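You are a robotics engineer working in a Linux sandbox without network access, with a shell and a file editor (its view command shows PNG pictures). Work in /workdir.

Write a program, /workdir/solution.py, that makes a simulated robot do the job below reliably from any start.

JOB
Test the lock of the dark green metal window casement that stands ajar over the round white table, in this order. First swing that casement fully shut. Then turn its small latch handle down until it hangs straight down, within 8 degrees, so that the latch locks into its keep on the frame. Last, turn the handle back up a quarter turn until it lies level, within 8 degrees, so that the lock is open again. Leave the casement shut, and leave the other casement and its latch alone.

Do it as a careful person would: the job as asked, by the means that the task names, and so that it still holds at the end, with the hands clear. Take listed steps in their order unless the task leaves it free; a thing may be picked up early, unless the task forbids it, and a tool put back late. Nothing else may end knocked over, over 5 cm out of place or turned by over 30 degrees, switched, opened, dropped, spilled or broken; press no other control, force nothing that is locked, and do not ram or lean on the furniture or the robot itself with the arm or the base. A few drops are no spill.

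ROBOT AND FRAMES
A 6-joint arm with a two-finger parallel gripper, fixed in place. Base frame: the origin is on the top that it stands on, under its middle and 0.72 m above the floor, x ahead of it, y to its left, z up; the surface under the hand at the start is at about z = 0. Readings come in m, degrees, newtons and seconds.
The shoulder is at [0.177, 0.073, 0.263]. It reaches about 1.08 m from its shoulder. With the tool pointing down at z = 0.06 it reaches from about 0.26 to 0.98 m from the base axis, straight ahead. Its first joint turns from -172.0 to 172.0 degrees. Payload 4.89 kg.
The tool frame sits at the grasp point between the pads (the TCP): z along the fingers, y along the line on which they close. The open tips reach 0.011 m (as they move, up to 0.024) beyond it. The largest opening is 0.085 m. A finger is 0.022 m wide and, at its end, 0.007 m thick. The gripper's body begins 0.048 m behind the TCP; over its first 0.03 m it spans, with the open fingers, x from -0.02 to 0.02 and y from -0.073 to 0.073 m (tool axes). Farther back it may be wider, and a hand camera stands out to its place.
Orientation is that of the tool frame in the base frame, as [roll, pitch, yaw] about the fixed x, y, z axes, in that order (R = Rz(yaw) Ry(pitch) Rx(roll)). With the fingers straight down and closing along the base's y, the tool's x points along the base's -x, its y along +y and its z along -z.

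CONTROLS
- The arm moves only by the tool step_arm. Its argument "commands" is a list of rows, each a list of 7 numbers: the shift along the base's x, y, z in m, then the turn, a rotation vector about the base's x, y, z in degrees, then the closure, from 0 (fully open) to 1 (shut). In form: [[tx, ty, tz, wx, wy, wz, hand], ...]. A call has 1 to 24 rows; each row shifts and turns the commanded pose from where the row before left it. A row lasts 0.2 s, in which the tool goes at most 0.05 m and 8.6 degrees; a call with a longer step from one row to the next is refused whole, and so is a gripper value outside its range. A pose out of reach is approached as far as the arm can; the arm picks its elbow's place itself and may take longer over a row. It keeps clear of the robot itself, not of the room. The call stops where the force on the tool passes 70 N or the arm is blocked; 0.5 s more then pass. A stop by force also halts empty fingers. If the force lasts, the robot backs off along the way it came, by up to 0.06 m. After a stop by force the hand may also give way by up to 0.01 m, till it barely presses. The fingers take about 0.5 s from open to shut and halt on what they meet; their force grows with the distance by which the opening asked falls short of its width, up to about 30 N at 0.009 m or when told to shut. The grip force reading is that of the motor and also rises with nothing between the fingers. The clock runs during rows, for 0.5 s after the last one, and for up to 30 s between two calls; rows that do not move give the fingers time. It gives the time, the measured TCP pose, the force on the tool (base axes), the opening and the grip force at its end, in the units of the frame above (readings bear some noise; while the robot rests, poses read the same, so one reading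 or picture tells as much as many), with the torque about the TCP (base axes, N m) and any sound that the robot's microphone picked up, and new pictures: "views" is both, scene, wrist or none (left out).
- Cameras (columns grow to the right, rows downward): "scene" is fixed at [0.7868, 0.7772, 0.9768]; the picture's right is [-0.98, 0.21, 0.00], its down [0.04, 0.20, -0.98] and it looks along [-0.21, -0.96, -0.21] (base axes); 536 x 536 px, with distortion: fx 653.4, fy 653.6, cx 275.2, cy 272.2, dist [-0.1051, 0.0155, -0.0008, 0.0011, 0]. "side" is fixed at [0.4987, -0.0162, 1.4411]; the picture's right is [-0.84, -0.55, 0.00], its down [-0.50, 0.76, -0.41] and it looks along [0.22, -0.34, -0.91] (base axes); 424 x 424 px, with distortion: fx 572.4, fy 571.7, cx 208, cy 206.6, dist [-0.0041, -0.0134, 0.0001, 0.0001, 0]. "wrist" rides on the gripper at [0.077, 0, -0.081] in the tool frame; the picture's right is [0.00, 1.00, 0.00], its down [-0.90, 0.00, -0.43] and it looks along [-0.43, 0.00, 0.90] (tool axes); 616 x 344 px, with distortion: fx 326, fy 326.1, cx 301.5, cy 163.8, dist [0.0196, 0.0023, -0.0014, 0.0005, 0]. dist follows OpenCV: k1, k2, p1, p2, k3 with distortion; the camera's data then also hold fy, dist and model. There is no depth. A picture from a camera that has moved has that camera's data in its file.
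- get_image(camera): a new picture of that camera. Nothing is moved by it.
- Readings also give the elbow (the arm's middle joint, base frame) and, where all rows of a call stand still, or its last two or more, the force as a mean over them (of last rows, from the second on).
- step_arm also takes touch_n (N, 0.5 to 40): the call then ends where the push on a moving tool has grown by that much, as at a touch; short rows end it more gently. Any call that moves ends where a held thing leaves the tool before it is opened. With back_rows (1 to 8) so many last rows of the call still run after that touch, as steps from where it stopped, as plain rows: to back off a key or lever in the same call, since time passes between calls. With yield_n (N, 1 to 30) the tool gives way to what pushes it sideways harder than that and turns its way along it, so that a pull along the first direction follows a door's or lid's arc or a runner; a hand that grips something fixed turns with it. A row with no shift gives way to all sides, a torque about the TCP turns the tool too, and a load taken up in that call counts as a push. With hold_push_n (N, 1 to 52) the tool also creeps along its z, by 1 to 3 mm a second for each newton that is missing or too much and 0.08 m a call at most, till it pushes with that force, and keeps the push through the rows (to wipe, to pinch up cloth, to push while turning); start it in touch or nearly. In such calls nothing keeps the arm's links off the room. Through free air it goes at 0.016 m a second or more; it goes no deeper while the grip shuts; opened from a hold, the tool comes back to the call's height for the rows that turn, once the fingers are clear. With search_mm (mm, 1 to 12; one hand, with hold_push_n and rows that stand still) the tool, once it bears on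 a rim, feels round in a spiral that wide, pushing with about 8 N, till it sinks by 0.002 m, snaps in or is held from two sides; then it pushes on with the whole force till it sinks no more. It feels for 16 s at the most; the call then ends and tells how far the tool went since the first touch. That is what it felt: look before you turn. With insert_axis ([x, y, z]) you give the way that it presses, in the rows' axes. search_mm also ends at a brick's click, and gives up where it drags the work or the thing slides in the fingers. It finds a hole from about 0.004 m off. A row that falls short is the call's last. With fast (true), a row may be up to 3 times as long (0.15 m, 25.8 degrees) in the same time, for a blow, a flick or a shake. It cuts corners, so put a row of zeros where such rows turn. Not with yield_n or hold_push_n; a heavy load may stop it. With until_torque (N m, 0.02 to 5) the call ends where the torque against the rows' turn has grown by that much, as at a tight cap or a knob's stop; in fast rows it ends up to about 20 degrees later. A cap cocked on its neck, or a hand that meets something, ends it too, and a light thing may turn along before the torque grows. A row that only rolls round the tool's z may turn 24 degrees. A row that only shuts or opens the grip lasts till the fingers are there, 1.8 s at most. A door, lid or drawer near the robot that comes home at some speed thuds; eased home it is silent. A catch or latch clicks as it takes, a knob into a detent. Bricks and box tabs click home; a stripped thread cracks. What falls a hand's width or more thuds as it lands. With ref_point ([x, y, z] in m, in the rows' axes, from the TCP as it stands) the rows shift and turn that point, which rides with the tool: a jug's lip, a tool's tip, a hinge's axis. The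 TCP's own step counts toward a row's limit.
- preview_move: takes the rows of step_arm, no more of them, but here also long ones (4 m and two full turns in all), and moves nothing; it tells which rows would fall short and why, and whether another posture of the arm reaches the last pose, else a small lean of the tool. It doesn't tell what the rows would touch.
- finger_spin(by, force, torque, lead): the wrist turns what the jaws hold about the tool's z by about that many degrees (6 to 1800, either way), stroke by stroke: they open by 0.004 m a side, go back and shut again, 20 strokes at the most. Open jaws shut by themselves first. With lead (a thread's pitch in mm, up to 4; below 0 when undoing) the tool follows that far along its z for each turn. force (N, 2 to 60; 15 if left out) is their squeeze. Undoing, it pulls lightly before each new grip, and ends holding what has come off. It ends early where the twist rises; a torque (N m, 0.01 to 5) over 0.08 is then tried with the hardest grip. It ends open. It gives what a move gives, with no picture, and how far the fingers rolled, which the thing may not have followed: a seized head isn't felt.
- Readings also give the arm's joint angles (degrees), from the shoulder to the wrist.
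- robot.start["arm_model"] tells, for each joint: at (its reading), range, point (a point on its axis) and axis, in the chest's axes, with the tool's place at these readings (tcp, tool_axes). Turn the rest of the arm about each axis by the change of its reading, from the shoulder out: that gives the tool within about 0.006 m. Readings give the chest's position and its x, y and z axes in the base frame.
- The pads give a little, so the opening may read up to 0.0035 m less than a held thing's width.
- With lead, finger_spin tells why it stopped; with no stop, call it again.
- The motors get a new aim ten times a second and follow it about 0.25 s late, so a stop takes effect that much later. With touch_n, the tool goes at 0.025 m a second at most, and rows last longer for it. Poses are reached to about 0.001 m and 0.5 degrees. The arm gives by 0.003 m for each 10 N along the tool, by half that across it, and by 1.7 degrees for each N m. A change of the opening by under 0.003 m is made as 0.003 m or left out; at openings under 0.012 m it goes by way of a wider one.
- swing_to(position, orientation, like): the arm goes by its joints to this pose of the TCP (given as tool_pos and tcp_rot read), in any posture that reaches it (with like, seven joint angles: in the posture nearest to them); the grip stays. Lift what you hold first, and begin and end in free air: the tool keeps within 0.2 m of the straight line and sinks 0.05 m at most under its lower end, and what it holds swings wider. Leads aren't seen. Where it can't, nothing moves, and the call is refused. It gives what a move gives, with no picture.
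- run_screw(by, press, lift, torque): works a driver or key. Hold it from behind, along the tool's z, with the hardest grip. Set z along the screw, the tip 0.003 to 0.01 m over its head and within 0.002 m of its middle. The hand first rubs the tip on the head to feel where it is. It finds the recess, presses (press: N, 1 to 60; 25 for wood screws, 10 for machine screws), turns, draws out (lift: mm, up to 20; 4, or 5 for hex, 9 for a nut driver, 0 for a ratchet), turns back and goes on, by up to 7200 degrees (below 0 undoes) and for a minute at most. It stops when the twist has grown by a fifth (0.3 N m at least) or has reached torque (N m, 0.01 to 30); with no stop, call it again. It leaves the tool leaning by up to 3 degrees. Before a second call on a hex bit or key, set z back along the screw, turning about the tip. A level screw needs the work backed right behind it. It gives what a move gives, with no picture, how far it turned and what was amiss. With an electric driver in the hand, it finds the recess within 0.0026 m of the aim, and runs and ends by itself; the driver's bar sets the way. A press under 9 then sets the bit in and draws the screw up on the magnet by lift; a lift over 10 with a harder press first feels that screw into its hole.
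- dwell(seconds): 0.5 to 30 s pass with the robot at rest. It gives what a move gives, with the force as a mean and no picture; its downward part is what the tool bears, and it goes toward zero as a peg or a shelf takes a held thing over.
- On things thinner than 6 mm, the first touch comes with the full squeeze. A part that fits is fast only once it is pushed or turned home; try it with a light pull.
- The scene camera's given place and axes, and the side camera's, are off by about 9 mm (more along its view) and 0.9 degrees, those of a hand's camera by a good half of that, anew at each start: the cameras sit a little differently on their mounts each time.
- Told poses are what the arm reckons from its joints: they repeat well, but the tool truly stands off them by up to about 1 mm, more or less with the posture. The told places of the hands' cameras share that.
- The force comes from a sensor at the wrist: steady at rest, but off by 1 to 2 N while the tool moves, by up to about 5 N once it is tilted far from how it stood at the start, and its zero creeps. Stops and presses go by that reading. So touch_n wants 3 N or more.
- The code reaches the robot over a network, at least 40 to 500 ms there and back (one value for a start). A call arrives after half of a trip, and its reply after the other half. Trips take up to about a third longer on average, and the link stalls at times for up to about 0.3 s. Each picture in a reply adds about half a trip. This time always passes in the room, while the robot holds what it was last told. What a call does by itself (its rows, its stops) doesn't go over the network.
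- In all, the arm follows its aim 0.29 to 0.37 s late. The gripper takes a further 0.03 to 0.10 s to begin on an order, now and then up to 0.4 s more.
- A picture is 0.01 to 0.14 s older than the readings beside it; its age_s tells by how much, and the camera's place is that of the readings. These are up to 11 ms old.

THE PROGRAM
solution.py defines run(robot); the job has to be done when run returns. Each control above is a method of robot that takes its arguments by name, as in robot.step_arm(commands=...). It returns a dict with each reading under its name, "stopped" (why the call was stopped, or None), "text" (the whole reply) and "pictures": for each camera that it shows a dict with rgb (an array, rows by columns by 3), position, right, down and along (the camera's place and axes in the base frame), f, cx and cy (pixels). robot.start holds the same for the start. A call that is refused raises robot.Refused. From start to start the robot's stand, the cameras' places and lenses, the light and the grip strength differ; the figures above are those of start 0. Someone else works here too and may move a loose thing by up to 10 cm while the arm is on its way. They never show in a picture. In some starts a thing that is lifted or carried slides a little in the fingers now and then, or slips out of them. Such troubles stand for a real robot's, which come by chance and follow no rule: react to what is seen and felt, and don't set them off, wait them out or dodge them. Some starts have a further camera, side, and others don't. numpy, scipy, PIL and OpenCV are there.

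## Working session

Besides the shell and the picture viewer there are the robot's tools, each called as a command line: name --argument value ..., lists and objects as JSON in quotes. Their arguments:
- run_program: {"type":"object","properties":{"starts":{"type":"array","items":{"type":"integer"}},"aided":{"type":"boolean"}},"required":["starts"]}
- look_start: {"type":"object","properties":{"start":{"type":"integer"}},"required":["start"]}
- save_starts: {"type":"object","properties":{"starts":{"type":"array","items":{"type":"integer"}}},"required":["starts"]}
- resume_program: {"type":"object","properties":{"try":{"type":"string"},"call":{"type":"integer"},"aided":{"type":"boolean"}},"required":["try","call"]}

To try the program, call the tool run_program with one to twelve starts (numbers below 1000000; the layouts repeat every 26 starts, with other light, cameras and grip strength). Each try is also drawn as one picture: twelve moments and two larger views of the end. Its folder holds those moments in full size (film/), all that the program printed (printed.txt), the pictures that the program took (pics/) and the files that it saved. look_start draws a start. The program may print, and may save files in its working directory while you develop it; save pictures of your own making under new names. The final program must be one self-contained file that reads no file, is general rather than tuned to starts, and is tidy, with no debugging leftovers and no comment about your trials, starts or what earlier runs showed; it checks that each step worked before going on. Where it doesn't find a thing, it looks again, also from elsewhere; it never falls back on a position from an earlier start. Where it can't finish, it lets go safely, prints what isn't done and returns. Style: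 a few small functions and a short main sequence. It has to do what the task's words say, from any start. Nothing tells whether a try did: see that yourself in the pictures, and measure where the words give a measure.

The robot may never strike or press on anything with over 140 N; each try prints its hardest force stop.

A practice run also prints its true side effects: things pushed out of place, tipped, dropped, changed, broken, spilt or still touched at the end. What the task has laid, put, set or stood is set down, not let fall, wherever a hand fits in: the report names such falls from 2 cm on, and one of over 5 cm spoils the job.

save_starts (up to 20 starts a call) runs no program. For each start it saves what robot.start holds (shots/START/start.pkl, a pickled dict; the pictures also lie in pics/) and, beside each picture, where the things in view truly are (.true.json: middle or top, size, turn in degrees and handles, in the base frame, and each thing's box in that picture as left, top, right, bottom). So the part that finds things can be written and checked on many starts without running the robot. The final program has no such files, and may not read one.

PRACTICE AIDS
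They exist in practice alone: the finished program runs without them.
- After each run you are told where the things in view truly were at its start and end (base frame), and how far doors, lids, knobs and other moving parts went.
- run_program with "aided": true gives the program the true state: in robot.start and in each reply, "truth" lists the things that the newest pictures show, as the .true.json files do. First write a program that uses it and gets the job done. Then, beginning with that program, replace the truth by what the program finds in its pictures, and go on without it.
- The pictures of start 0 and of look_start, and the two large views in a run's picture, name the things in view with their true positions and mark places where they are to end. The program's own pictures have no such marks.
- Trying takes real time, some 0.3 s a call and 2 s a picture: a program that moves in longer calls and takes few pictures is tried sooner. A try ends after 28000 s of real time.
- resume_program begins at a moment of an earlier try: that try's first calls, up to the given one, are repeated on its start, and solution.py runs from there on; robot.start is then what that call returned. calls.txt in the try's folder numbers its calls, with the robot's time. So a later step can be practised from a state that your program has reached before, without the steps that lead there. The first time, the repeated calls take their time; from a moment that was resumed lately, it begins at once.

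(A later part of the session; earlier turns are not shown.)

View /workdir/pics/all_scene_a.png

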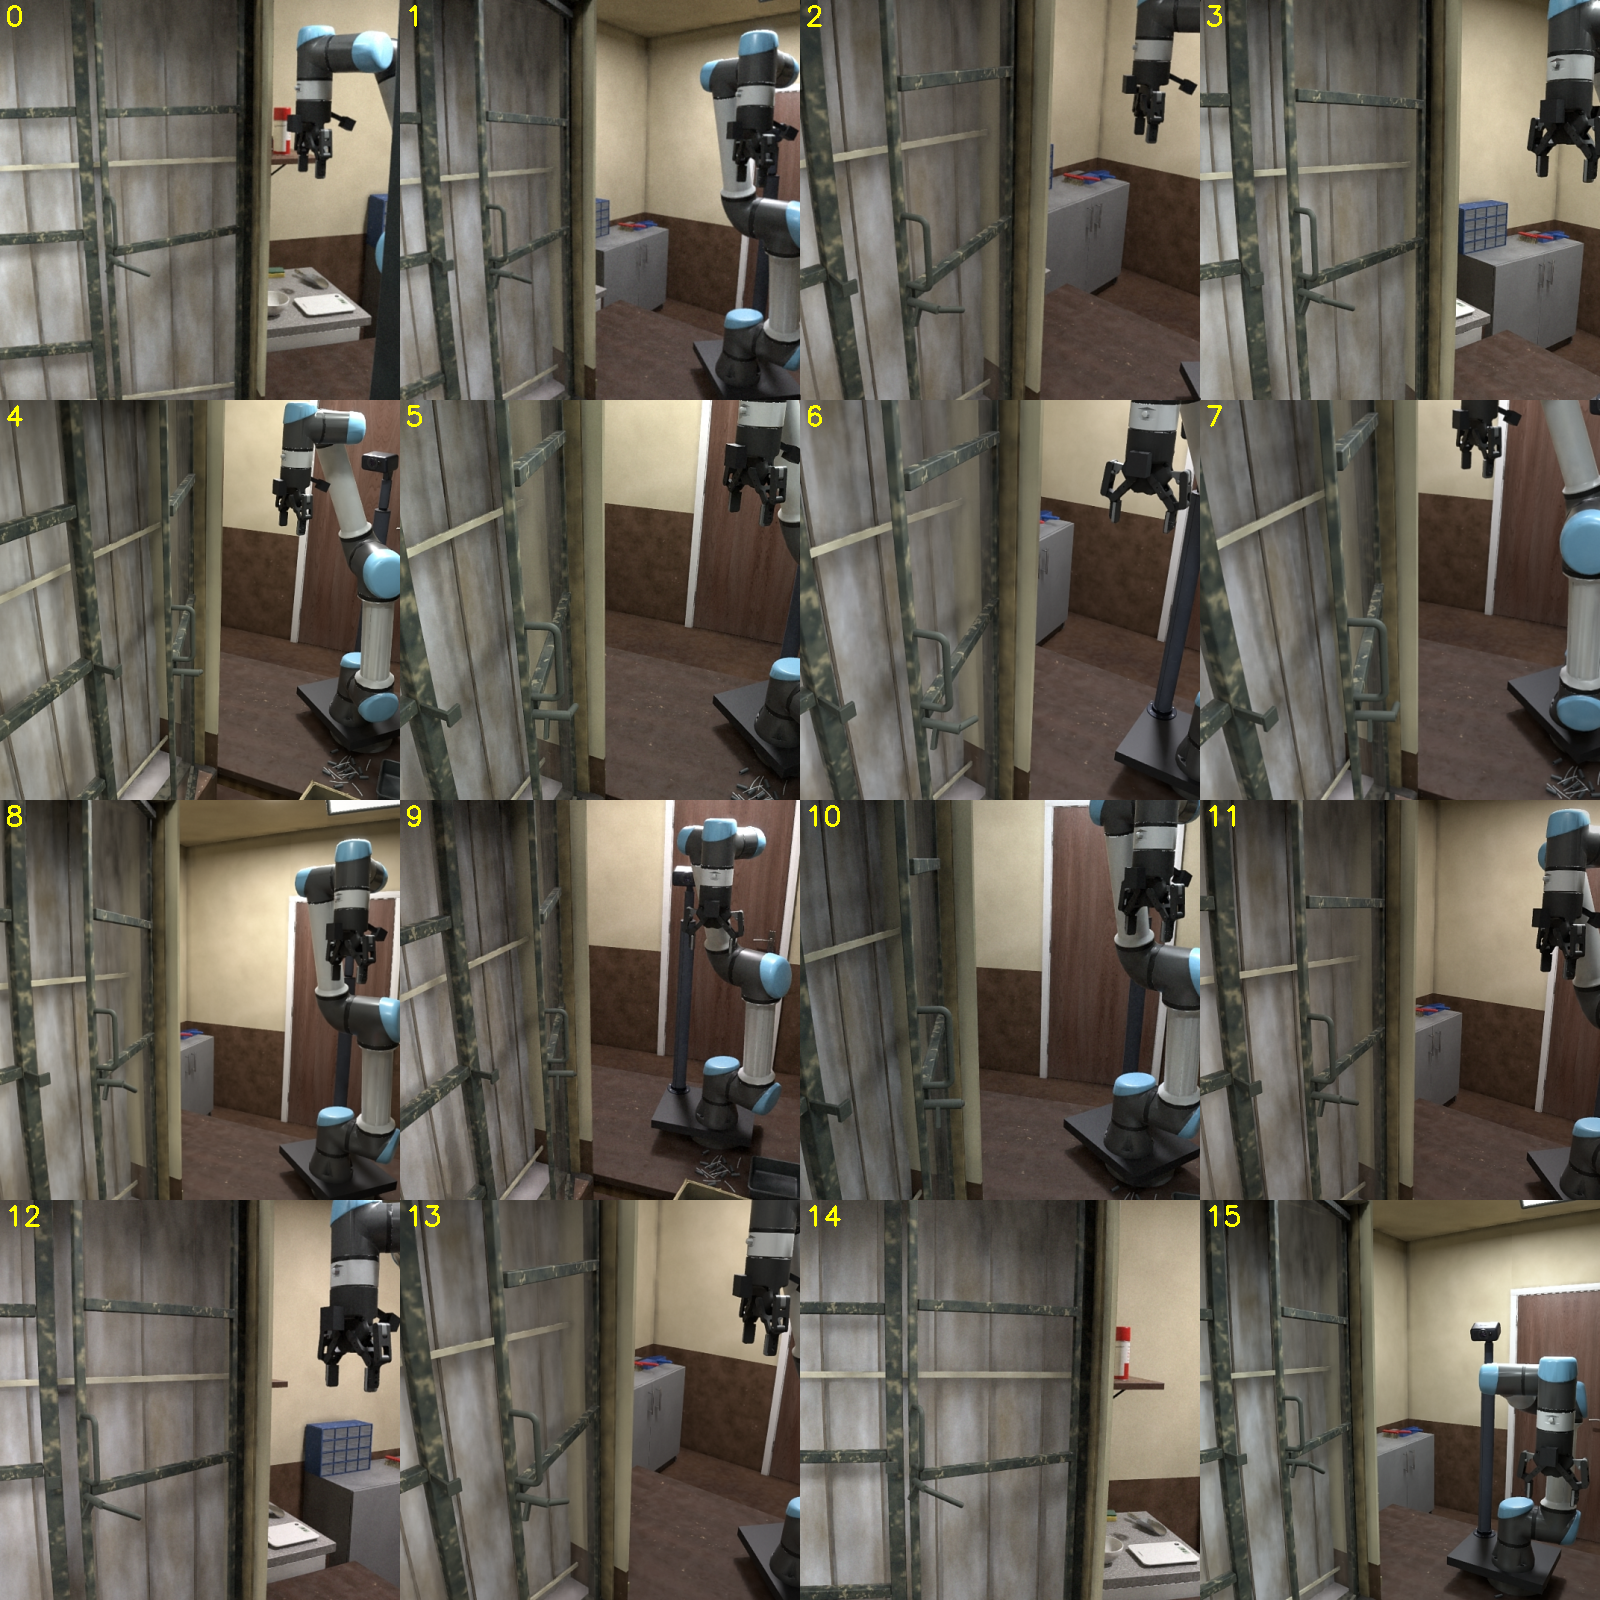

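View /workdir/pics/all_scene_b.png

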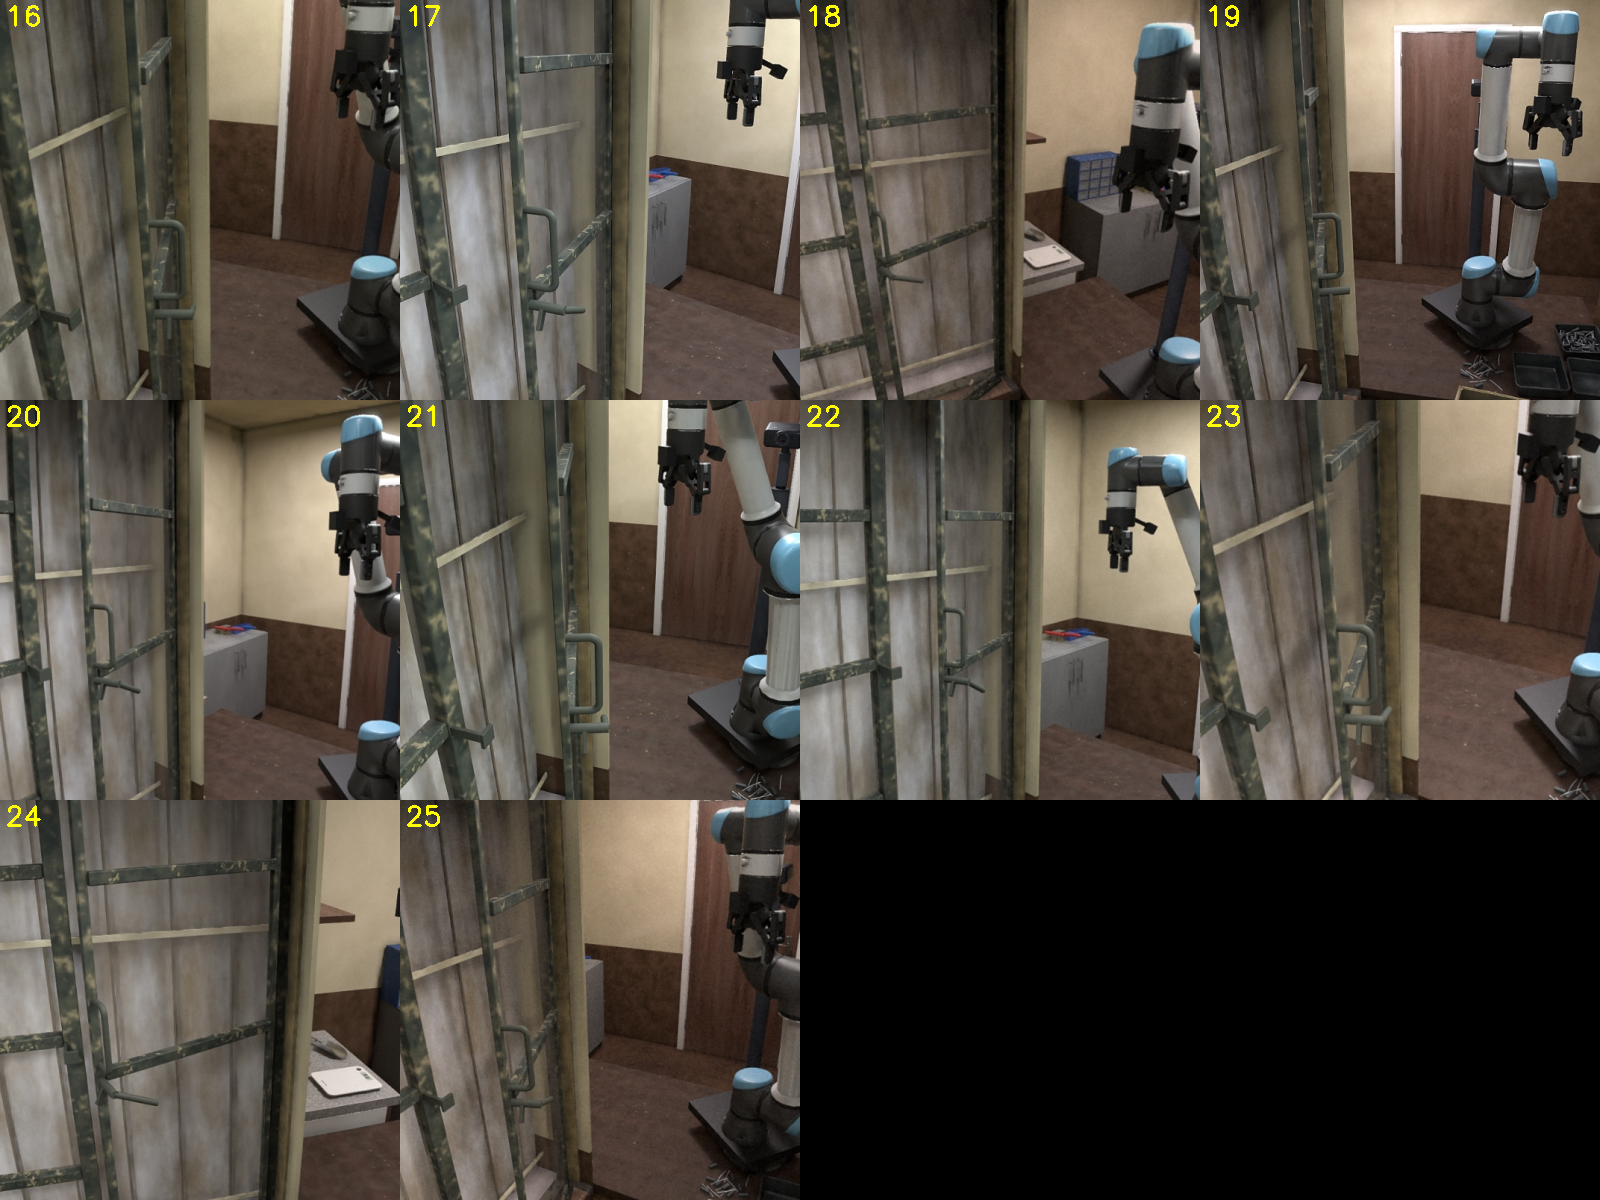

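View /workdir/pics/all_side_a.png

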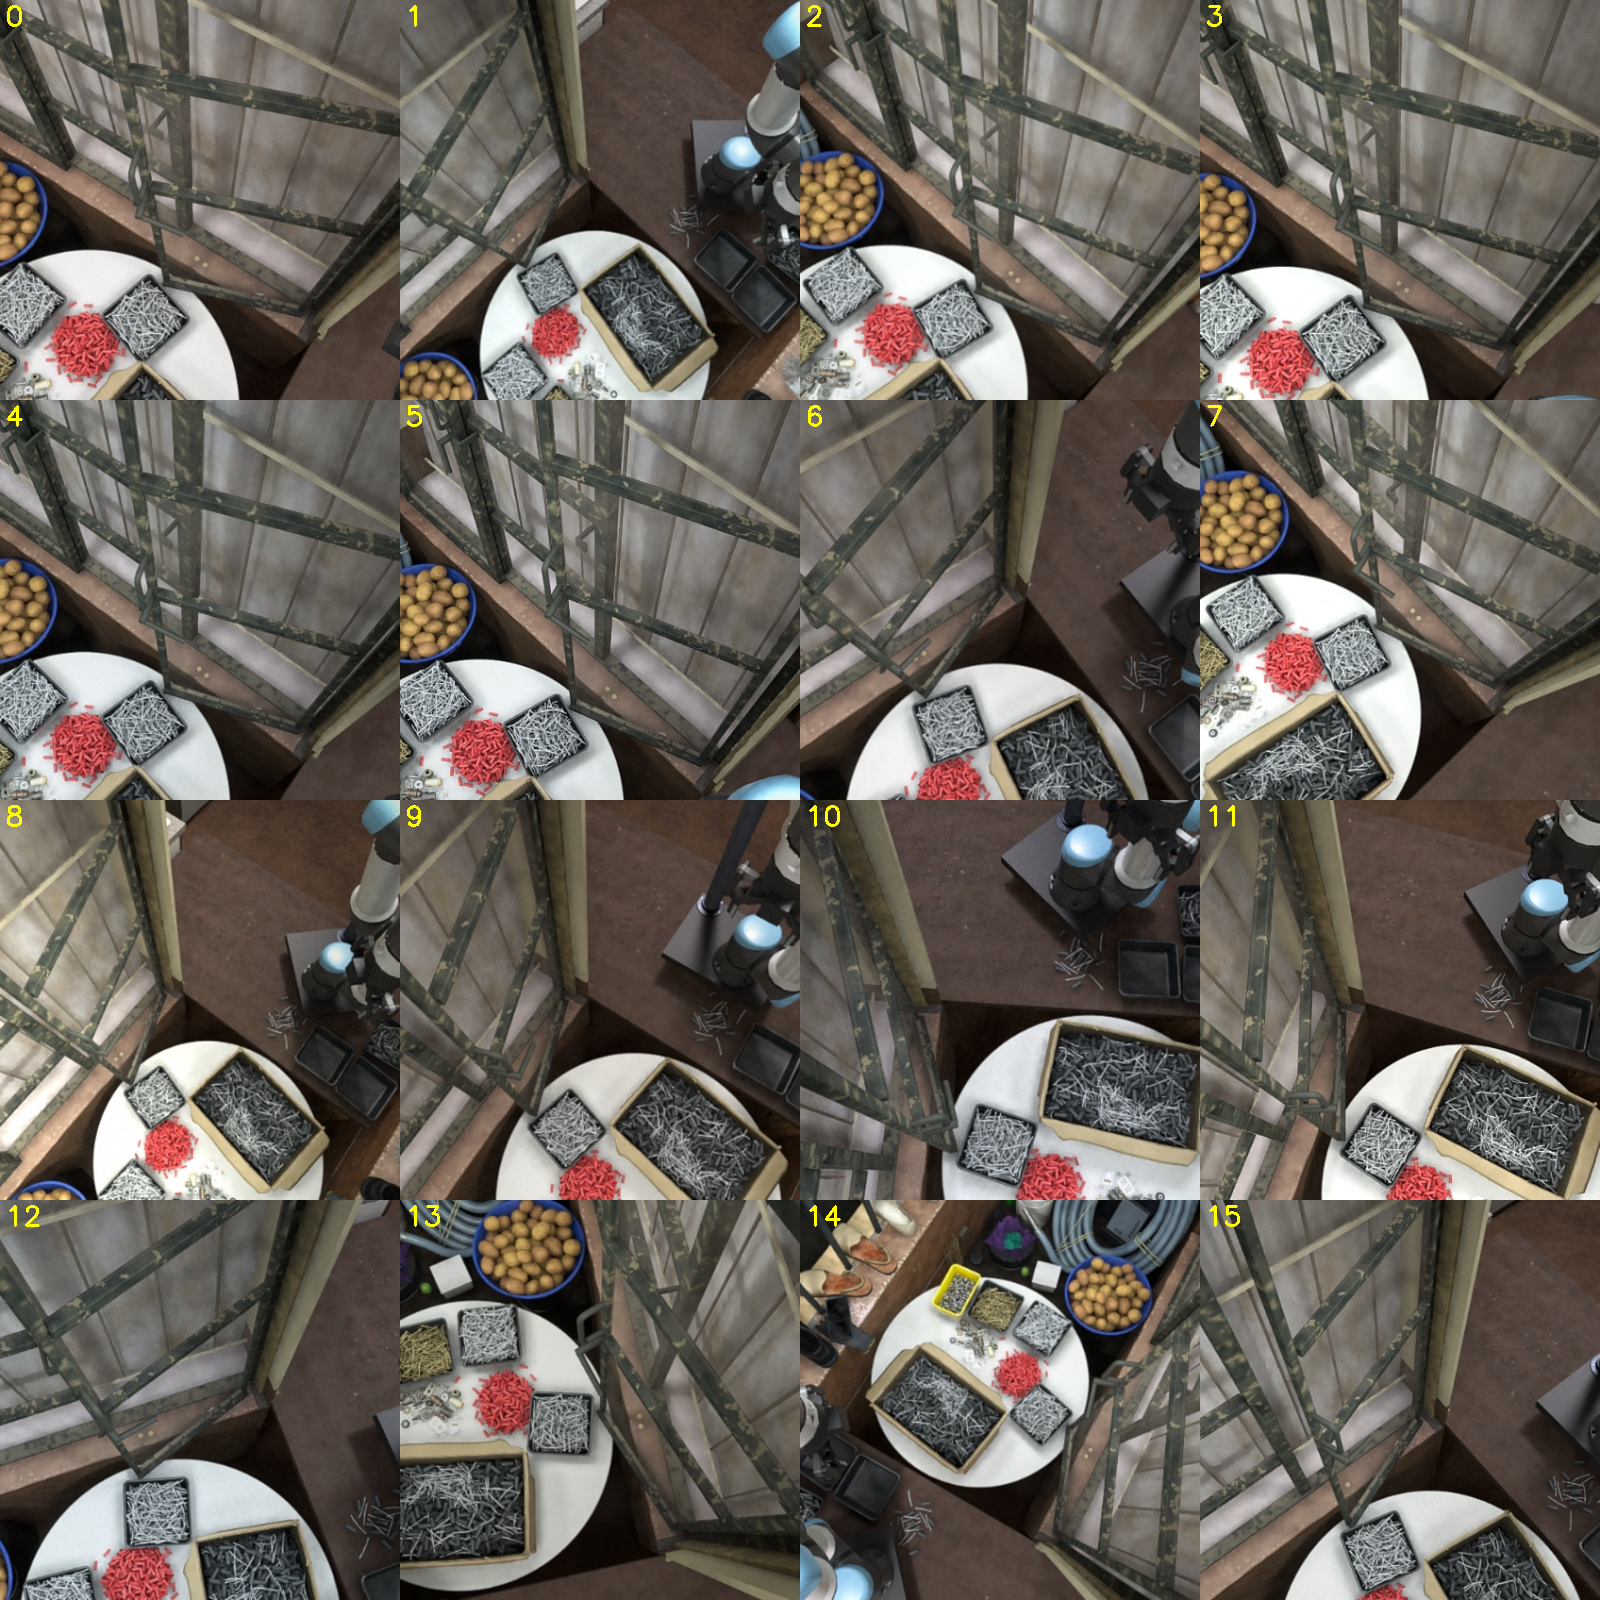

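View /workdir/pics/all_wrist_a.png

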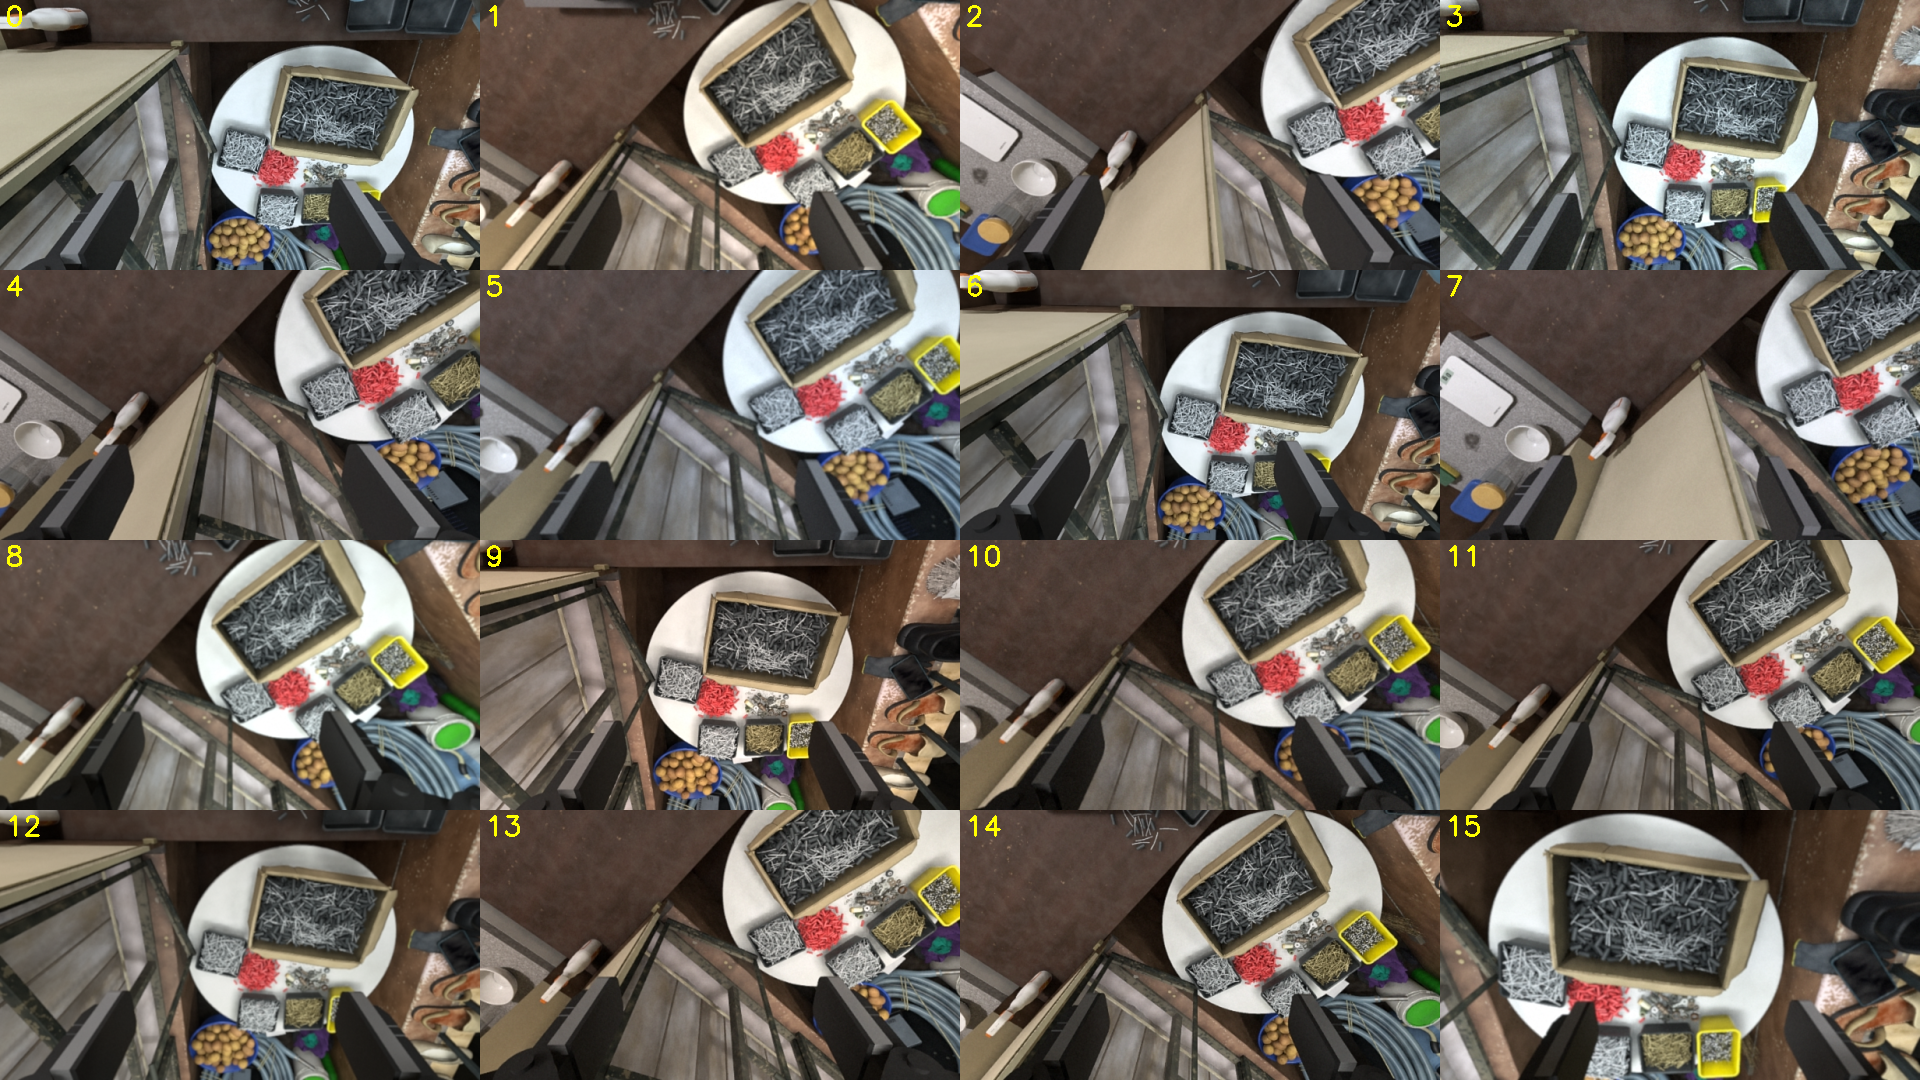

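```bash
mkdir -p /workdir/dev; cd /workdir; cat > dev/common.py <<'EOF'
import pickle, json, numpy as np, cv2
from scipy.spatial.transform import Rotation as Rot
np.set_printoptions(precision=4,suppress=True,linewidth=200)
def load(s): return pickle.load(open(f'/workdir/shots/{s}/start.pkl','rb'))
def truth(s):
    t=json.load(open(f'/workdir/shots/{s}/pics/000_scene.true.json'))['things']
    c=[x for x in t if 'casement' in x['name']][0]; l=[x for x in t if 'latch' in x['name']][0]
    p=np.array(c['pivot']); d=np.array(l['pivot'])-p
    yaw=np.degrees(np.arctan2(d[1],d[0]))-np.degrees(np.arctan2(0.0137,0.3695))-c['now']
    return p[0],p[1],yaw,c['now'],l['now']
def Rz(a): return Rot.from_euler('z',a,degrees=True).as_matrix()
def fk(m,q):
    R=np.eye(3); t=np.zeros(3); pts=[]; axs=[]
    for a,p,q0,qi in zip(m['axis'],m['point'],m['at'],q):
        a=np.array(a,float);p=np.array(p,float)
        pts.append(R@p+t); axs.append(R@a)
        Ri=Rot.from_rotvec(a*np.radians(qi-q0)).as_matrix()
        t=R@(p-Ri@p)+t; R=R@Ri
    ch=np.array([0,0,0.263])
    return R@np.array(m['tcp'])+t+ch, R@np.array(m['tool_axes']).T, np.array(pts)+ch, np.array(axs)
def ik(m,p,R,q):
    q=np.array(q,float)
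    for i in range(200):
        p0,R0,pts,axs=fk(m,q)
        e=np.r_[p-p0,0.3*Rot.from_matrix(R@R0.T).as_rotvec()]
        if np.linalg.norm(e)<1e-5: break
        J=np.vstack([np.cross(axs,p0-pts).T,0.3*axs.T])
        dq=J.T@np.linalg.solve(J@J.T+1e-5*np.eye(6),e)
        dq*=min(1,0.15/np.abs(dq).max())
        q+=np.degrees(dq)
    return q,np.linalg.norm(e)
EOF
cat > dev/t1.py <<'EOF'
from common import *
for s in range(26):
    d=load(s); x,y,yaw,a,l=truth(s); R=Rz(yaw); o=np.array([x,y,0])
    W=lambda p:R.T@(np.array(p)-o)
    print(s,np.round([x,y,yaw],3),'tool',W(d['tool_pos']),'scene',W(d['pictures']['scene']['position']),'side',W(d['pictures']['side']['position']), d['pictures']['wrist']['f'],d['pictures']['wrist']['rgb'].shape)
for s in (0,1,2):
    d=load(s); m=d['arm_model']; x,y,yaw,a,l=truth(s); R=Rz(yaw); o=np.array([x,y,0])
    for name,q0 in (('d5up',[-20+yaw,0,0,60,150,150,90]),('d5dn',[-20+yaw,0,0,60,-30,-150,0])):
      for lev in (0,45,90):
        dirn=np.array([-np.sin(np.radians(lev)),0,-np.cos(np.radians(lev))])
        z=np.array([0,-1,0.]); xx=-dirn; Rt=R@np.c_[xx,np.cross(z,xx),z]
        p=R@(np.array([0.3695,0.04,0.61])+0.05*dirn)+o
        q,e=ik(m,p,Rt,q0); _,_,pts,_=fk(m,q)
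        print(s,name,lev,q.round(1),round(e,4),[ (R.T@(pp-o)).round(3) for pp in pts[3:6]])
EOF
cd dev; python3 t1.py
```

```text
0 [ 0.424 -0.394 -0.007] tool [-0.0863  0.2031  0.8047] scene [0.3627 1.1712 0.9768] side [0.0747 0.3778 1.4411] 326.0 (344, 616, 3)
1 [ 0.614 -0.014 45.183] tool [-0.0388  0.5006  0.8044] scene [0.7307 0.754  0.8843] side [0.2744 0.4094 1.4922] 326.0 (344, 616, 3)
2 [ 0.649 -0.049 45.04 ] tool [-0.2081  0.171   0.805 ] scene [0.6572 0.6287 0.9727] side [-0.0062  0.4008  1.4888] 326.0 (344, 616, 3)
3 [ 0.424 -0.394 -0.007] tool [-0.042   0.3239  0.8048] scene [0.5608 0.7675 0.8763] side [0.0334 0.3991 1.4301] 326.0 (344, 616, 3)
4 [ 0.614 -0.014 45.04 ] tool [-0.1171  0.2074  0.8049] scene [1.0787 0.5252 1.1318] side [0.0532 0.3863 1.4533] 326.0 (344, 616, 3)
5 [ 0.649 -0.049 45.04 ] tool [-0.0806  0.3131  0.8042] scene [0.7792 0.407  1.0402] side [-0.0228  0.4137  1.4279] 326.0 (344, 616, 3)
6 [ 0.424 -0.394 -0.007] tool [-0.073   0.229   0.8047] scene [0.7089 0.4951 1.0444] side [0.2797 0.3532 1.4346] 326.0 (344, 616, 3)
7 [ 0.614 -0.014 45.183] tool [-0.2373  0.1043  0.8045] scene [0.7737 0.3631 1.0337] side [0.0549 0.3187 1.5265] 326.0 (344, 616, 3)
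8 [ 0.649 -0.049 44.98 ] tool [-0.0368  0.5063  0.8047] scene [0.8311 0.6201 0.8609] side [0.3511 0.4346 1.4729] 326.0 (344, 616, 3)
9 [ 0.424 -0.394 -0.007] tool [-0.0364  0.3738  0.8046] scene [1.1304 0.5351 1.1069] side [0.4029 0.3612 1.4259] 326.0 (344, 616, 3)
10 [ 0.614 -0.014 45.183] tool [-0.0379  0.3962  0.8047] scene [0.8535 0.3843 0.9466] side [0.3992 0.2236 1.4511] 326.0 (344, 616, 3)
11 [ 0.649 -0.049 45.04 ] tool [-0.0518  0.385   0.8047] scene [0.7538 0.6101 0.9146] side [0.416  0.2828 1.4408] 326.0 (344, 616, 3)
12 [ 0.424 -0.394 -0.007] tool [-0.052   0.2823  0.8043] scene [0.4268 0.8167 0.8582] side [0.2702 0.3672 1.435 ] 326.0 (344, 616, 3)
13 [ 0.614 -0.014 45.04 ] tool [-0.0605  0.3099  0.8047] scene [0.7086 0.5789 0.9856] side [0.0516 0.1893 1.4742] 326.0 (344, 616, 3)
14 [ 0.649 -0.049 45.04 ] tool [-0.0365  0.5117  0.8045] scene [0.323  1.0039 0.8812] side [0.0128 0.2328 1.4996] 326.0 (344, 616, 3)
15 [ 0.424 -0.394  0.137] tool [0.0537 0.5987 0.5318] scene [0.8814 0.7747 0.8574] side [0.4604 0.4559 1.5101] 326.0 (344, 616, 3)
16 [ 0.614 -0.014 45.183] tool [-0.0527  0.329   0.8048] scene [0.8106 0.3717 1.0128] side [0.3577 0.3661 1.4289] 326.0 (344, 616, 3)
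17 [ 0.649 -0.049 45.04 ] tool [-0.2443  0.1499  0.8045] scene [0.7276 0.5372 0.955 ] side [0.0852 0.3054 1.5339] 326.0 (344, 616, 3)
18 [ 0.424 -0.394  0.137] tool [-0.0426  0.4714  0.805 ] scene [0.4287 0.8893 1.0493] side [0.3592 0.3647 1.4728] 326.0 (344, 616, 3)
19 [ 0.614 -0.014 45.04 ] tool [-0.0478  0.5376  0.8039] scene [0.8978 0.3635 0.9708] side [0.3301 0.4863 1.4801] 326.0 (344, 616, 3)
20 [ 0.649 -0.049 45.04 ] tool [-0.0382  0.4474  0.8046] scene [0.7395 0.6968 0.8778] side [0.0105 0.2497 1.4842] 326.0 (344, 616, 3)
21 [ 0.614 -0.014 45.183] tool [-0.148   0.1715  0.8046] scene [0.8005 0.3132 1.0118] side [-0.0483  0.1657  1.4925] 326.0 (344, 616, 3)
22 [ 0.649 -0.049 45.04 ] tool [-0.1785  0.1942  0.8045] scene [0.9668 0.8309 0.9223] side [0.1361 0.3347 1.4992] 326.0 (344, 616, 3)
23 [ 0.614 -0.014 45.04 ] tool [-0.0799  0.2645  0.8044] scene [0.7637 0.4009 1.0438] side [0.1162 0.342  1.4567] 326.0 (344, 616, 3)
24 [ 0.649 -0.049 44.98 ] tool [-0.0812  0.3134  0.8049] scene [0.3521 0.8233 1.0212] side [-0.0134  0.3987  1.4354] 326.0 (344, 616, 3)
25 [ 0.649 -0.049 45.04 ] tool [-0.0416  0.4275  0.8043] scene [0.7999 0.5093 1.0136] side [0.015  0.2114 1.4817] 326.0 (344, 616, 3)
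0 d5up 0 [-19.1  53.5   0.   44.6 188.1 160.9 180. ] 0.0 [array([-0.039,  0.289,  0.516]), array([0.328, 0.162, 0.46 ]), array([0.37 , 0.282, 0.46 ])]
0 d5up 45 [-20.   46.9   0.   54.7 191.6 160.  135. ] 0.0 [array([-0.07 ,  0.294,  0.553]), array([0.291, 0.163, 0.475]), array([0.334, 0.282, 0.475])]
0 d5up 90 [-20.5  43.5   0.   55.6 189.  159.6  90. ] 0.0 [array([-0.088,  0.298,  0.571]), array([0.275, 0.163, 0.51 ]), array([0.32 , 0.282, 0.51 ])]
0 d5dn 0 [ -19.1   57.6    0.     8.   -22.6 -160.5   -1.7] 0.0103 [array([-0.023,  0.283,  0.491]), array([0.315, 0.166, 0.652]), array([0.356, 0.286, 0.652])]
0 d5dn 45 [ -20.    50.8    0.    17.8  -21.4 -160.   -45. ] 0.0 [array([-0.052,  0.288,  0.532]), array([0.291, 0.163, 0.675]), array([0.334, 0.282, 0.675])]
0 d5dn 90 [ -20.5   51.5    0.    10.9  -27.7 -159.5  -90. ] 0.0 [array([-0.05 ,  0.284,  0.528]), array([0.275, 0.163, 0.71 ]), array([0.319, 0.282, 0.71 ])]
1 d5up 0 [ 25.9  57.2   0.   37.7 184.9 160.7 180. ] 0.0 [array([-0.041,  0.291,  0.493]), array([0.328, 0.162, 0.46 ]), array([0.37 , 0.282, 0.46 ])]
1 d5up 45 [ 24.9  49.9   0.   49.1 189.1 159.8 135. ] 0.0 [array([-0.073,  0.297,  0.537]), array([0.29 , 0.163, 0.475]), array([0.334, 0.282, 0.475])]
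1 d5up 90 [ 24.5  46.5   0.   50.2 186.7 159.3  90. ] 0.0 [array([-0.09 ,  0.301,  0.556]), array([0.275, 0.163, 0.51 ]), array([0.32 , 0.282, 0.51 ])]
1 d5dn 0 [  25.8   58.9    0.     6.5  -23.  -160.3   -1.4] 0.0257 [array([-0.035,  0.289,  0.482]), array([0.302, 0.171, 0.645]), array([0.344, 0.29 , 0.645])]
1 d5dn 45 [  24.9   57.2    0.     5.8  -26.7 -159.7  -45.3] 0.0053 [array([-0.043,  0.286,  0.493]), array([0.285, 0.165, 0.671]), array([0.329, 0.284, 0.671])]
1 d5dn 90 [  24.5   61.1    0.    -7.8  -35.6 -159.1  -91.1] 0.0091 [array([-0.03 ,  0.278,  0.468]), array([0.264, 0.167, 0.703]), array([0.309, 0.285, 0.703])]
2 d5up 0 [ 22.3  59.6   0.   33.  182.6 157.3 180. ] 0.0 [array([-0.041,  0.316,  0.478]), array([0.321, 0.165, 0.46 ]), array([0.37 , 0.282, 0.46 ])]
2 d5up 45 [ 21.2  51.9   0.   45.5 187.4 156.2 135. ] 0.0 [array([-0.073,  0.323,  0.525]), array([0.283, 0.166, 0.475]), array([0.334, 0.282, 0.475])]
2 d5up 90 [ 20.8  48.5   0.   46.6 185.1 155.7  90. ] 0.0 [array([-0.089,  0.327,  0.545]), array([0.267, 0.166, 0.51 ]), array([0.32 , 0.282, 0.51 ])]
2 d5dn 0 [  22.2   59.4    0.     6.2  -23.  -156.8   -1.3] 0.0346 [array([-0.042,  0.316,  0.479]), array([0.288, 0.178, 0.641]), array([0.337, 0.295, 0.641])]
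2 d5dn 45 [  21.2   57.8    0.     5.3  -26.4 -156.   -45.4] 0.0139 [array([-0.05 ,  0.312,  0.489]), array([0.27 , 0.171, 0.667]), array([0.321, 0.287, 0.667])]
2 d5dn 90 [  20.7   54.4    0.     6.9  -27.7 -155.4  -90.9] 0.0182 [array([-0.064,  0.315,  0.51 ]), array([0.25 , 0.173, 0.698]), array([0.302, 0.289, 0.698])]
```

```bash
cd /workdir/dev; cat > t2.py <<'EOF'
from common import *
def Rx(a): return Rot.from_euler('x',a,degrees=True).as_matrix()
def Ry(a): return Rot.from_euler('y',a,degrees=True).as_matrix()
for s in (0,2):
    d=load(s); m=d['arm_model']; x,y,yaw,a,l=truth(s); R=Rz(yaw); o=np.array([x,y,0])
    for tilt,tilt2 in ((0,0),(8,0),(-8,0),(8,10),(8,-10),(15,0)):
      q=[-20+yaw,0,0,60,150,150,90]
      for lev in (90,60,30,0):
        dirn=np.array([-np.sin(np.radians(lev)),0,-np.cos(np.radians(lev))])
        z=np.array([0,-1,0.]); xx=-dirn; Rt=R@np.c_[xx,np.cross(z,xx),z]@Ry(tilt)@Rx(tilt2)
        p=R@(np.array([0.3695,0.04,0.61])+0.05*dirn)+o
        q,e=ik(m,p,Rt,q); _,_,pts,_=fk(m,q)
        print(s,tilt,tilt2,lev,q.round(1),round(e,4),[ (R.T@(pp-o)).round(3) for pp in pts[3:6]])
EOF
python3 t2.py
python3 -c "
import cv2,numpy as np
ims=[]
for s,(x,y) in ((2,(110,330)),(6,(130,330)),(17,(110,330)),(24,(110,320)),(23,(130,340)),(3,(100,310))):
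    im=cv2.imread(f'../shots/{s}/pics/000_scene.png')
    ims.append(cv2.resize(im[max(0,y-70):y+150,max(0,x-110):max(0,x-110)+260],None,fx=2.5,fy=2.5,interpolation=cv2.INTER_CUBIC))
cv2.imwrite('../pics/z.png',np.vstack([np.hstack(ims[:3]),np.hstack(ims[3:])]))
"
```

```text
0 0 0 90 [-20.5  43.5   0.   55.6 189.  159.6  90. ] 0.0 [array([-0.088,  0.298,  0.571]), array([0.275, 0.163, 0.51 ]), array([0.32 , 0.282, 0.51 ])]
0 0 0 60 [-20.3  45.3   0.   56.1 191.3 159.7 120. ] 0.0 [array([-0.078,  0.296,  0.562]), array([0.282, 0.163, 0.485]), array([0.326, 0.282, 0.485])]
0 0 0 30 [-19.7  48.9   0.   52.3 191.2 160.3 150. ] 0.0 [array([-0.06 ,  0.292,  0.542]), array([0.302, 0.163, 0.467]), array([0.345, 0.282, 0.467])]
0 0 0 0 [-19.1  53.5   0.   44.6 188.1 160.9 180. ] 0.0 [array([-0.039,  0.289,  0.516]), array([0.328, 0.162, 0.46 ]), array([0.37 , 0.282, 0.46 ])]
0 8 0 90 [-21.7  38.4   0.   64.4 192.7 150.3  90. ] 0.0 [array([-0.116,  0.303,  0.596]), array([0.239, 0.162, 0.51 ]), array([0.286, 0.28 , 0.51 ])]
0 8 0 60 [-21.3  43.6   0.   61.4 203.4 151.5 112.4] 0.0 [array([-0.088,  0.294,  0.571]), array([0.265, 0.156, 0.469]), array([0.311, 0.274, 0.469])]
0 8 0 30 [-20.4  51.7   0.   50.8 208.9 154.7 134.9] 0.0 [array([-0.049,  0.284,  0.526]), array([0.31 , 0.151, 0.442]), array([0.354, 0.27 , 0.442])]
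0 8 0 0 [-19.3  62.8   0.   30.5 206.4 159.2 158.3] 0.0 [array([-0.005,  0.276,  0.457]), array([0.365, 0.147, 0.434]), array([0.407, 0.267, 0.434])]
0 -8 0 90 [-19.7  49.5   0.   44.8 184.3 168.3  90. ] 0.0 [array([-0.058,  0.292,  0.539]), array([0.31, 0.16, 0.51]), array([0.353, 0.28 , 0.51 ])]
0 -8 0 60 [-19.6  44.6   0.   54.1 171.1 166.7 136.9] 0.0 [array([-0.081,  0.3  ,  0.566]), array([0.284, 0.17 , 0.507]), array([0.327, 0.29 , 0.507])]
0 -8 0 30 [-19.5  43.8   0.   55.8 165.  163.1 173.3] 0.0 [array([-0.084,  0.303,  0.57 ]), array([0.28 , 0.174, 0.505]), array([0.322, 0.294, 0.505])]
0 -8 0 0 [-19.3  45.6   0.   53.1 165.5 159.2 201.7] 0.0 [array([-0.075,  0.3  ,  0.561]), array([0.291, 0.173, 0.502]), array([0.333, 0.293, 0.502])]
0 8 10 90 [-22.   32.3   0.   67.1 170.  148.6 106.8] 0.0 [array([-0.151,  0.315,  0.622]), array([0.208, 0.171, 0.558]), array([0.256, 0.289, 0.558])]
0 8 10 60 [-22.3  35.2   0.   70.2 187.1 145.5 126.7] 0.0 [array([-0.135,  0.307,  0.61 ]), array([0.215, 0.164, 0.506]), array([0.263, 0.282, 0.506])]
0 8 10 30 [-21.8  42.1   0.   65.7 201.  145.5 146.4] 0.0 [array([-0.097,  0.295,  0.579]), array([0.25 , 0.156, 0.459]), array([0.297, 0.274, 0.459])]
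0 8 10 0 [-20.7  51.9   0.   52.1 209.2 148.3 165.6] 0.0 [array([-0.049,  0.282,  0.525]), array([0.307, 0.148, 0.43 ]), array([0.352, 0.267, 0.43 ])]
0 8 -10 90 [-22.   44.8   0.   58.7 212.9 148.6  73.2] 0.0 [array([-0.084,  0.288,  0.565]), array([0.27 , 0.146, 0.474]), array([0.317, 0.264, 0.474])]
0 8 -10 60 [-21.   53.9   0.   46.  220.  154.1  93. ] 0.0 [array([-0.041,  0.278,  0.513]), array([0.32 , 0.14 , 0.445]), array([0.365, 0.258, 0.445])]
0 8 -10 30 [-19.7  69.4   0.   16.6 215.3 161.1 113.4] 0.0 [array([0.013, 0.267, 0.412]), array([0.381, 0.135, 0.44 ]), array([0.424, 0.255, 0.44 ])]
0 8 -10 0 [-18.7  77.6   0.   -0.6 201.8 167.7 147. ] 0.0291 [array([0.031, 0.268, 0.354]), array([0.393, 0.145, 0.443]), array([0.434, 0.265, 0.443])]
0 15 0 90 [-23.2  34.4   0.   71.  195.4 141.8  90. ] 0.0 [array([-0.141,  0.306,  0.614]), array([0.207, 0.157, 0.51 ]), array([0.257, 0.274, 0.51 ])]
0 15 0 60 [-22.6  41.8   0.   66.6 211.  143.6 108.9] 0.0 [array([-0.1  ,  0.291,  0.58 ]), array([0.243, 0.148, 0.456]), array([0.292, 0.265, 0.456])]
0 15 0 30 [-21.3  52.7   0.   51.8 220.  148.5 127.1] 0.0 [array([-0.046,  0.278,  0.52 ]), array([0.307, 0.14 , 0.422]), array([0.353, 0.258, 0.422])]
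0 15 0 0 [-19.7  71.    0.   16.4 215.9 155.4 144.1] 0.0 [array([0.017, 0.265, 0.401]), array([0.385, 0.133, 0.419]), array([0.428, 0.253, 0.419])]
2 0 0 90 [ 20.8  48.5   0.   46.6 185.1 155.7  90. ] 0.0 [array([-0.089,  0.327,  0.545]), array([0.267, 0.166, 0.51 ]), array([0.32 , 0.282, 0.51 ])]
2 0 0 60 [ 21.   50.2   0.   47.1 187.3 155.9 120. ] 0.0 [array([-0.08 ,  0.325,  0.535]), array([0.275, 0.166, 0.485]), array([0.326, 0.282, 0.485])]
2 0 0 30 [ 21.6  54.1   0.   42.6 186.7 156.5 150. ] 0.0 [array([-0.063,  0.321,  0.512]), array([0.294, 0.166, 0.467]), array([0.345, 0.282, 0.467])]
2 0 0 0 [ 22.3  59.6   0.   33.  182.6 157.3 180. ] 0.0 [array([-0.041,  0.316,  0.478]), array([0.321, 0.165, 0.46 ]), array([0.37 , 0.282, 0.46 ])]
2 8 0 90 [ 19.4  42.9   0.   56.6 189.5 146.4  90. ] 0.0 [array([-0.118,  0.333,  0.574]), array([0.231, 0.165, 0.51 ]), array([0.286, 0.28 , 0.51 ])]
2 8 0 60 [ 19.8  48.    0.   53.5 199.  147.6 113.4] 0.0 [array([-0.093,  0.323,  0.547]), array([0.255, 0.159, 0.469]), array([0.309, 0.274, 0.469])]
2 8 0 30 [ 20.8  56.5   0.   41.9 202.8 151.  137.1] 0.0 [array([-0.055,  0.313,  0.498]), array([0.298, 0.154, 0.441]), array([0.35 , 0.27 , 0.441])]
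2 8 0 0 [ 22.1  71.    0.   14.4 195.3 155.8 161.8] 0.0 [array([-0.008,  0.301,  0.401]), array([0.352, 0.15 , 0.432]), array([0.401, 0.267, 0.432])]
2 -8 0 90 [ 21.7  55.6   0.   33.4 179.  164.6  90. ] 0.0 [array([-0.057,  0.319,  0.503]), array([0.303, 0.163, 0.51 ]), array([0.353, 0.28 , 0.51 ])]
2 -8 0 60 [ 21.7  50.9   0.   43.  170.  163.2 133.1] 0.0 [array([-0.076,  0.327,  0.531]), array([0.283, 0.173, 0.505]), array([0.333, 0.289, 0.505])]
2 -8 0 30 [ 21.9  50.    0.   45.1 164.7 159.7 168.9] 0.0 [array([-0.08 ,  0.33 ,  0.536]), array([0.28 , 0.177, 0.502]), array([0.329, 0.293, 0.502])]
2 -8 0 0 [ 22.1  51.7   0.   42.2 164.  155.8 198.2] 0.0 [array([-0.071,  0.328,  0.526]), array([0.289, 0.176, 0.5  ]), array([0.338, 0.293, 0.5  ])]
2 8 10 90 [ 19.1  37.3   0.   59.2 169.  144.8 104.5] 0.0 [array([-0.147,  0.345,  0.601]), array([0.204, 0.175, 0.557]), array([0.259, 0.289, 0.557])]
2 8 10 60 [ 18.8  39.7   0.   62.7 184.8 141.6 125.7] 0.0 [array([-0.135,  0.337,  0.59 ]), array([0.209, 0.168, 0.506]), array([0.265, 0.282, 0.506])]
2 8 10 30 [ 19.3  46.4   0.   57.9 197.3 141.6 146.8] 0.0 [array([-0.101,  0.324,  0.556]), array([0.241, 0.159, 0.459]), array([0.296, 0.274, 0.459])]
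2 8 10 0 [ 20.6  56.7   0.   43.  203.5 144.7 167.3] 0.0 [array([-0.055,  0.311,  0.496]), array([0.297, 0.151, 0.43 ]), array([0.349, 0.266, 0.43 ])]
2 8 -10 90 [ 19.1  49.2   0.   50.9 207.6 144.8  75.5] 0.0 [array([-0.089,  0.317,  0.541]), array([0.258, 0.149, 0.473]), array([0.314, 0.263, 0.473])]
2 8 -10 60 [ 20.3  58.9   0.   36.9 212.4 150.7  96.9] 0.0 [array([-0.048,  0.305,  0.482]), array([0.306, 0.142, 0.443]), array([0.359, 0.257, 0.443])]
2 8 -10 30 [ 21.7  76.9   0.    2.6 202.5 158.  120. ] 0.0101 [array([0.001, 0.294, 0.36 ]), array([0.355, 0.141, 0.431]), array([0.405, 0.258, 0.431])]
2 8 -10 0 [ 22.9  76.8   0.    2.6 199.1 165.2 152.4] 0.0494 [array([0.005, 0.302, 0.36 ]), array([0.361, 0.157, 0.432]), array([0.409, 0.275, 0.432])]
2 15 0 90 [ 17.8  38.8   0.   63.7 192.4 137.8  90. ] 0.0 [array([-0.142,  0.336,  0.594]), array([0.199, 0.161, 0.51 ]), array([0.257, 0.274, 0.51 ])]
2 15 0 60 [ 18.4  46.    0.   59.2 206.8 139.7 110.3] 0.0 [array([-0.105,  0.321,  0.558]), array([0.233, 0.151, 0.456]), array([0.29 , 0.265, 0.456])]
2 15 0 30 [ 19.9  57.4   0.   43.1 213.5 145.1 129.9] 0.0 [array([-0.054,  0.306,  0.492]), array([0.295, 0.142, 0.42 ]), array([0.349, 0.257, 0.42 ])]
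2 15 0 0 [ 21.7  82.2   0.   -5.6 200.3 152.4 149.3] 0.0122 [array([0.008, 0.291, 0.321]), array([0.358, 0.14 , 0.412]), array([0.408, 0.257, 0.412])]
```

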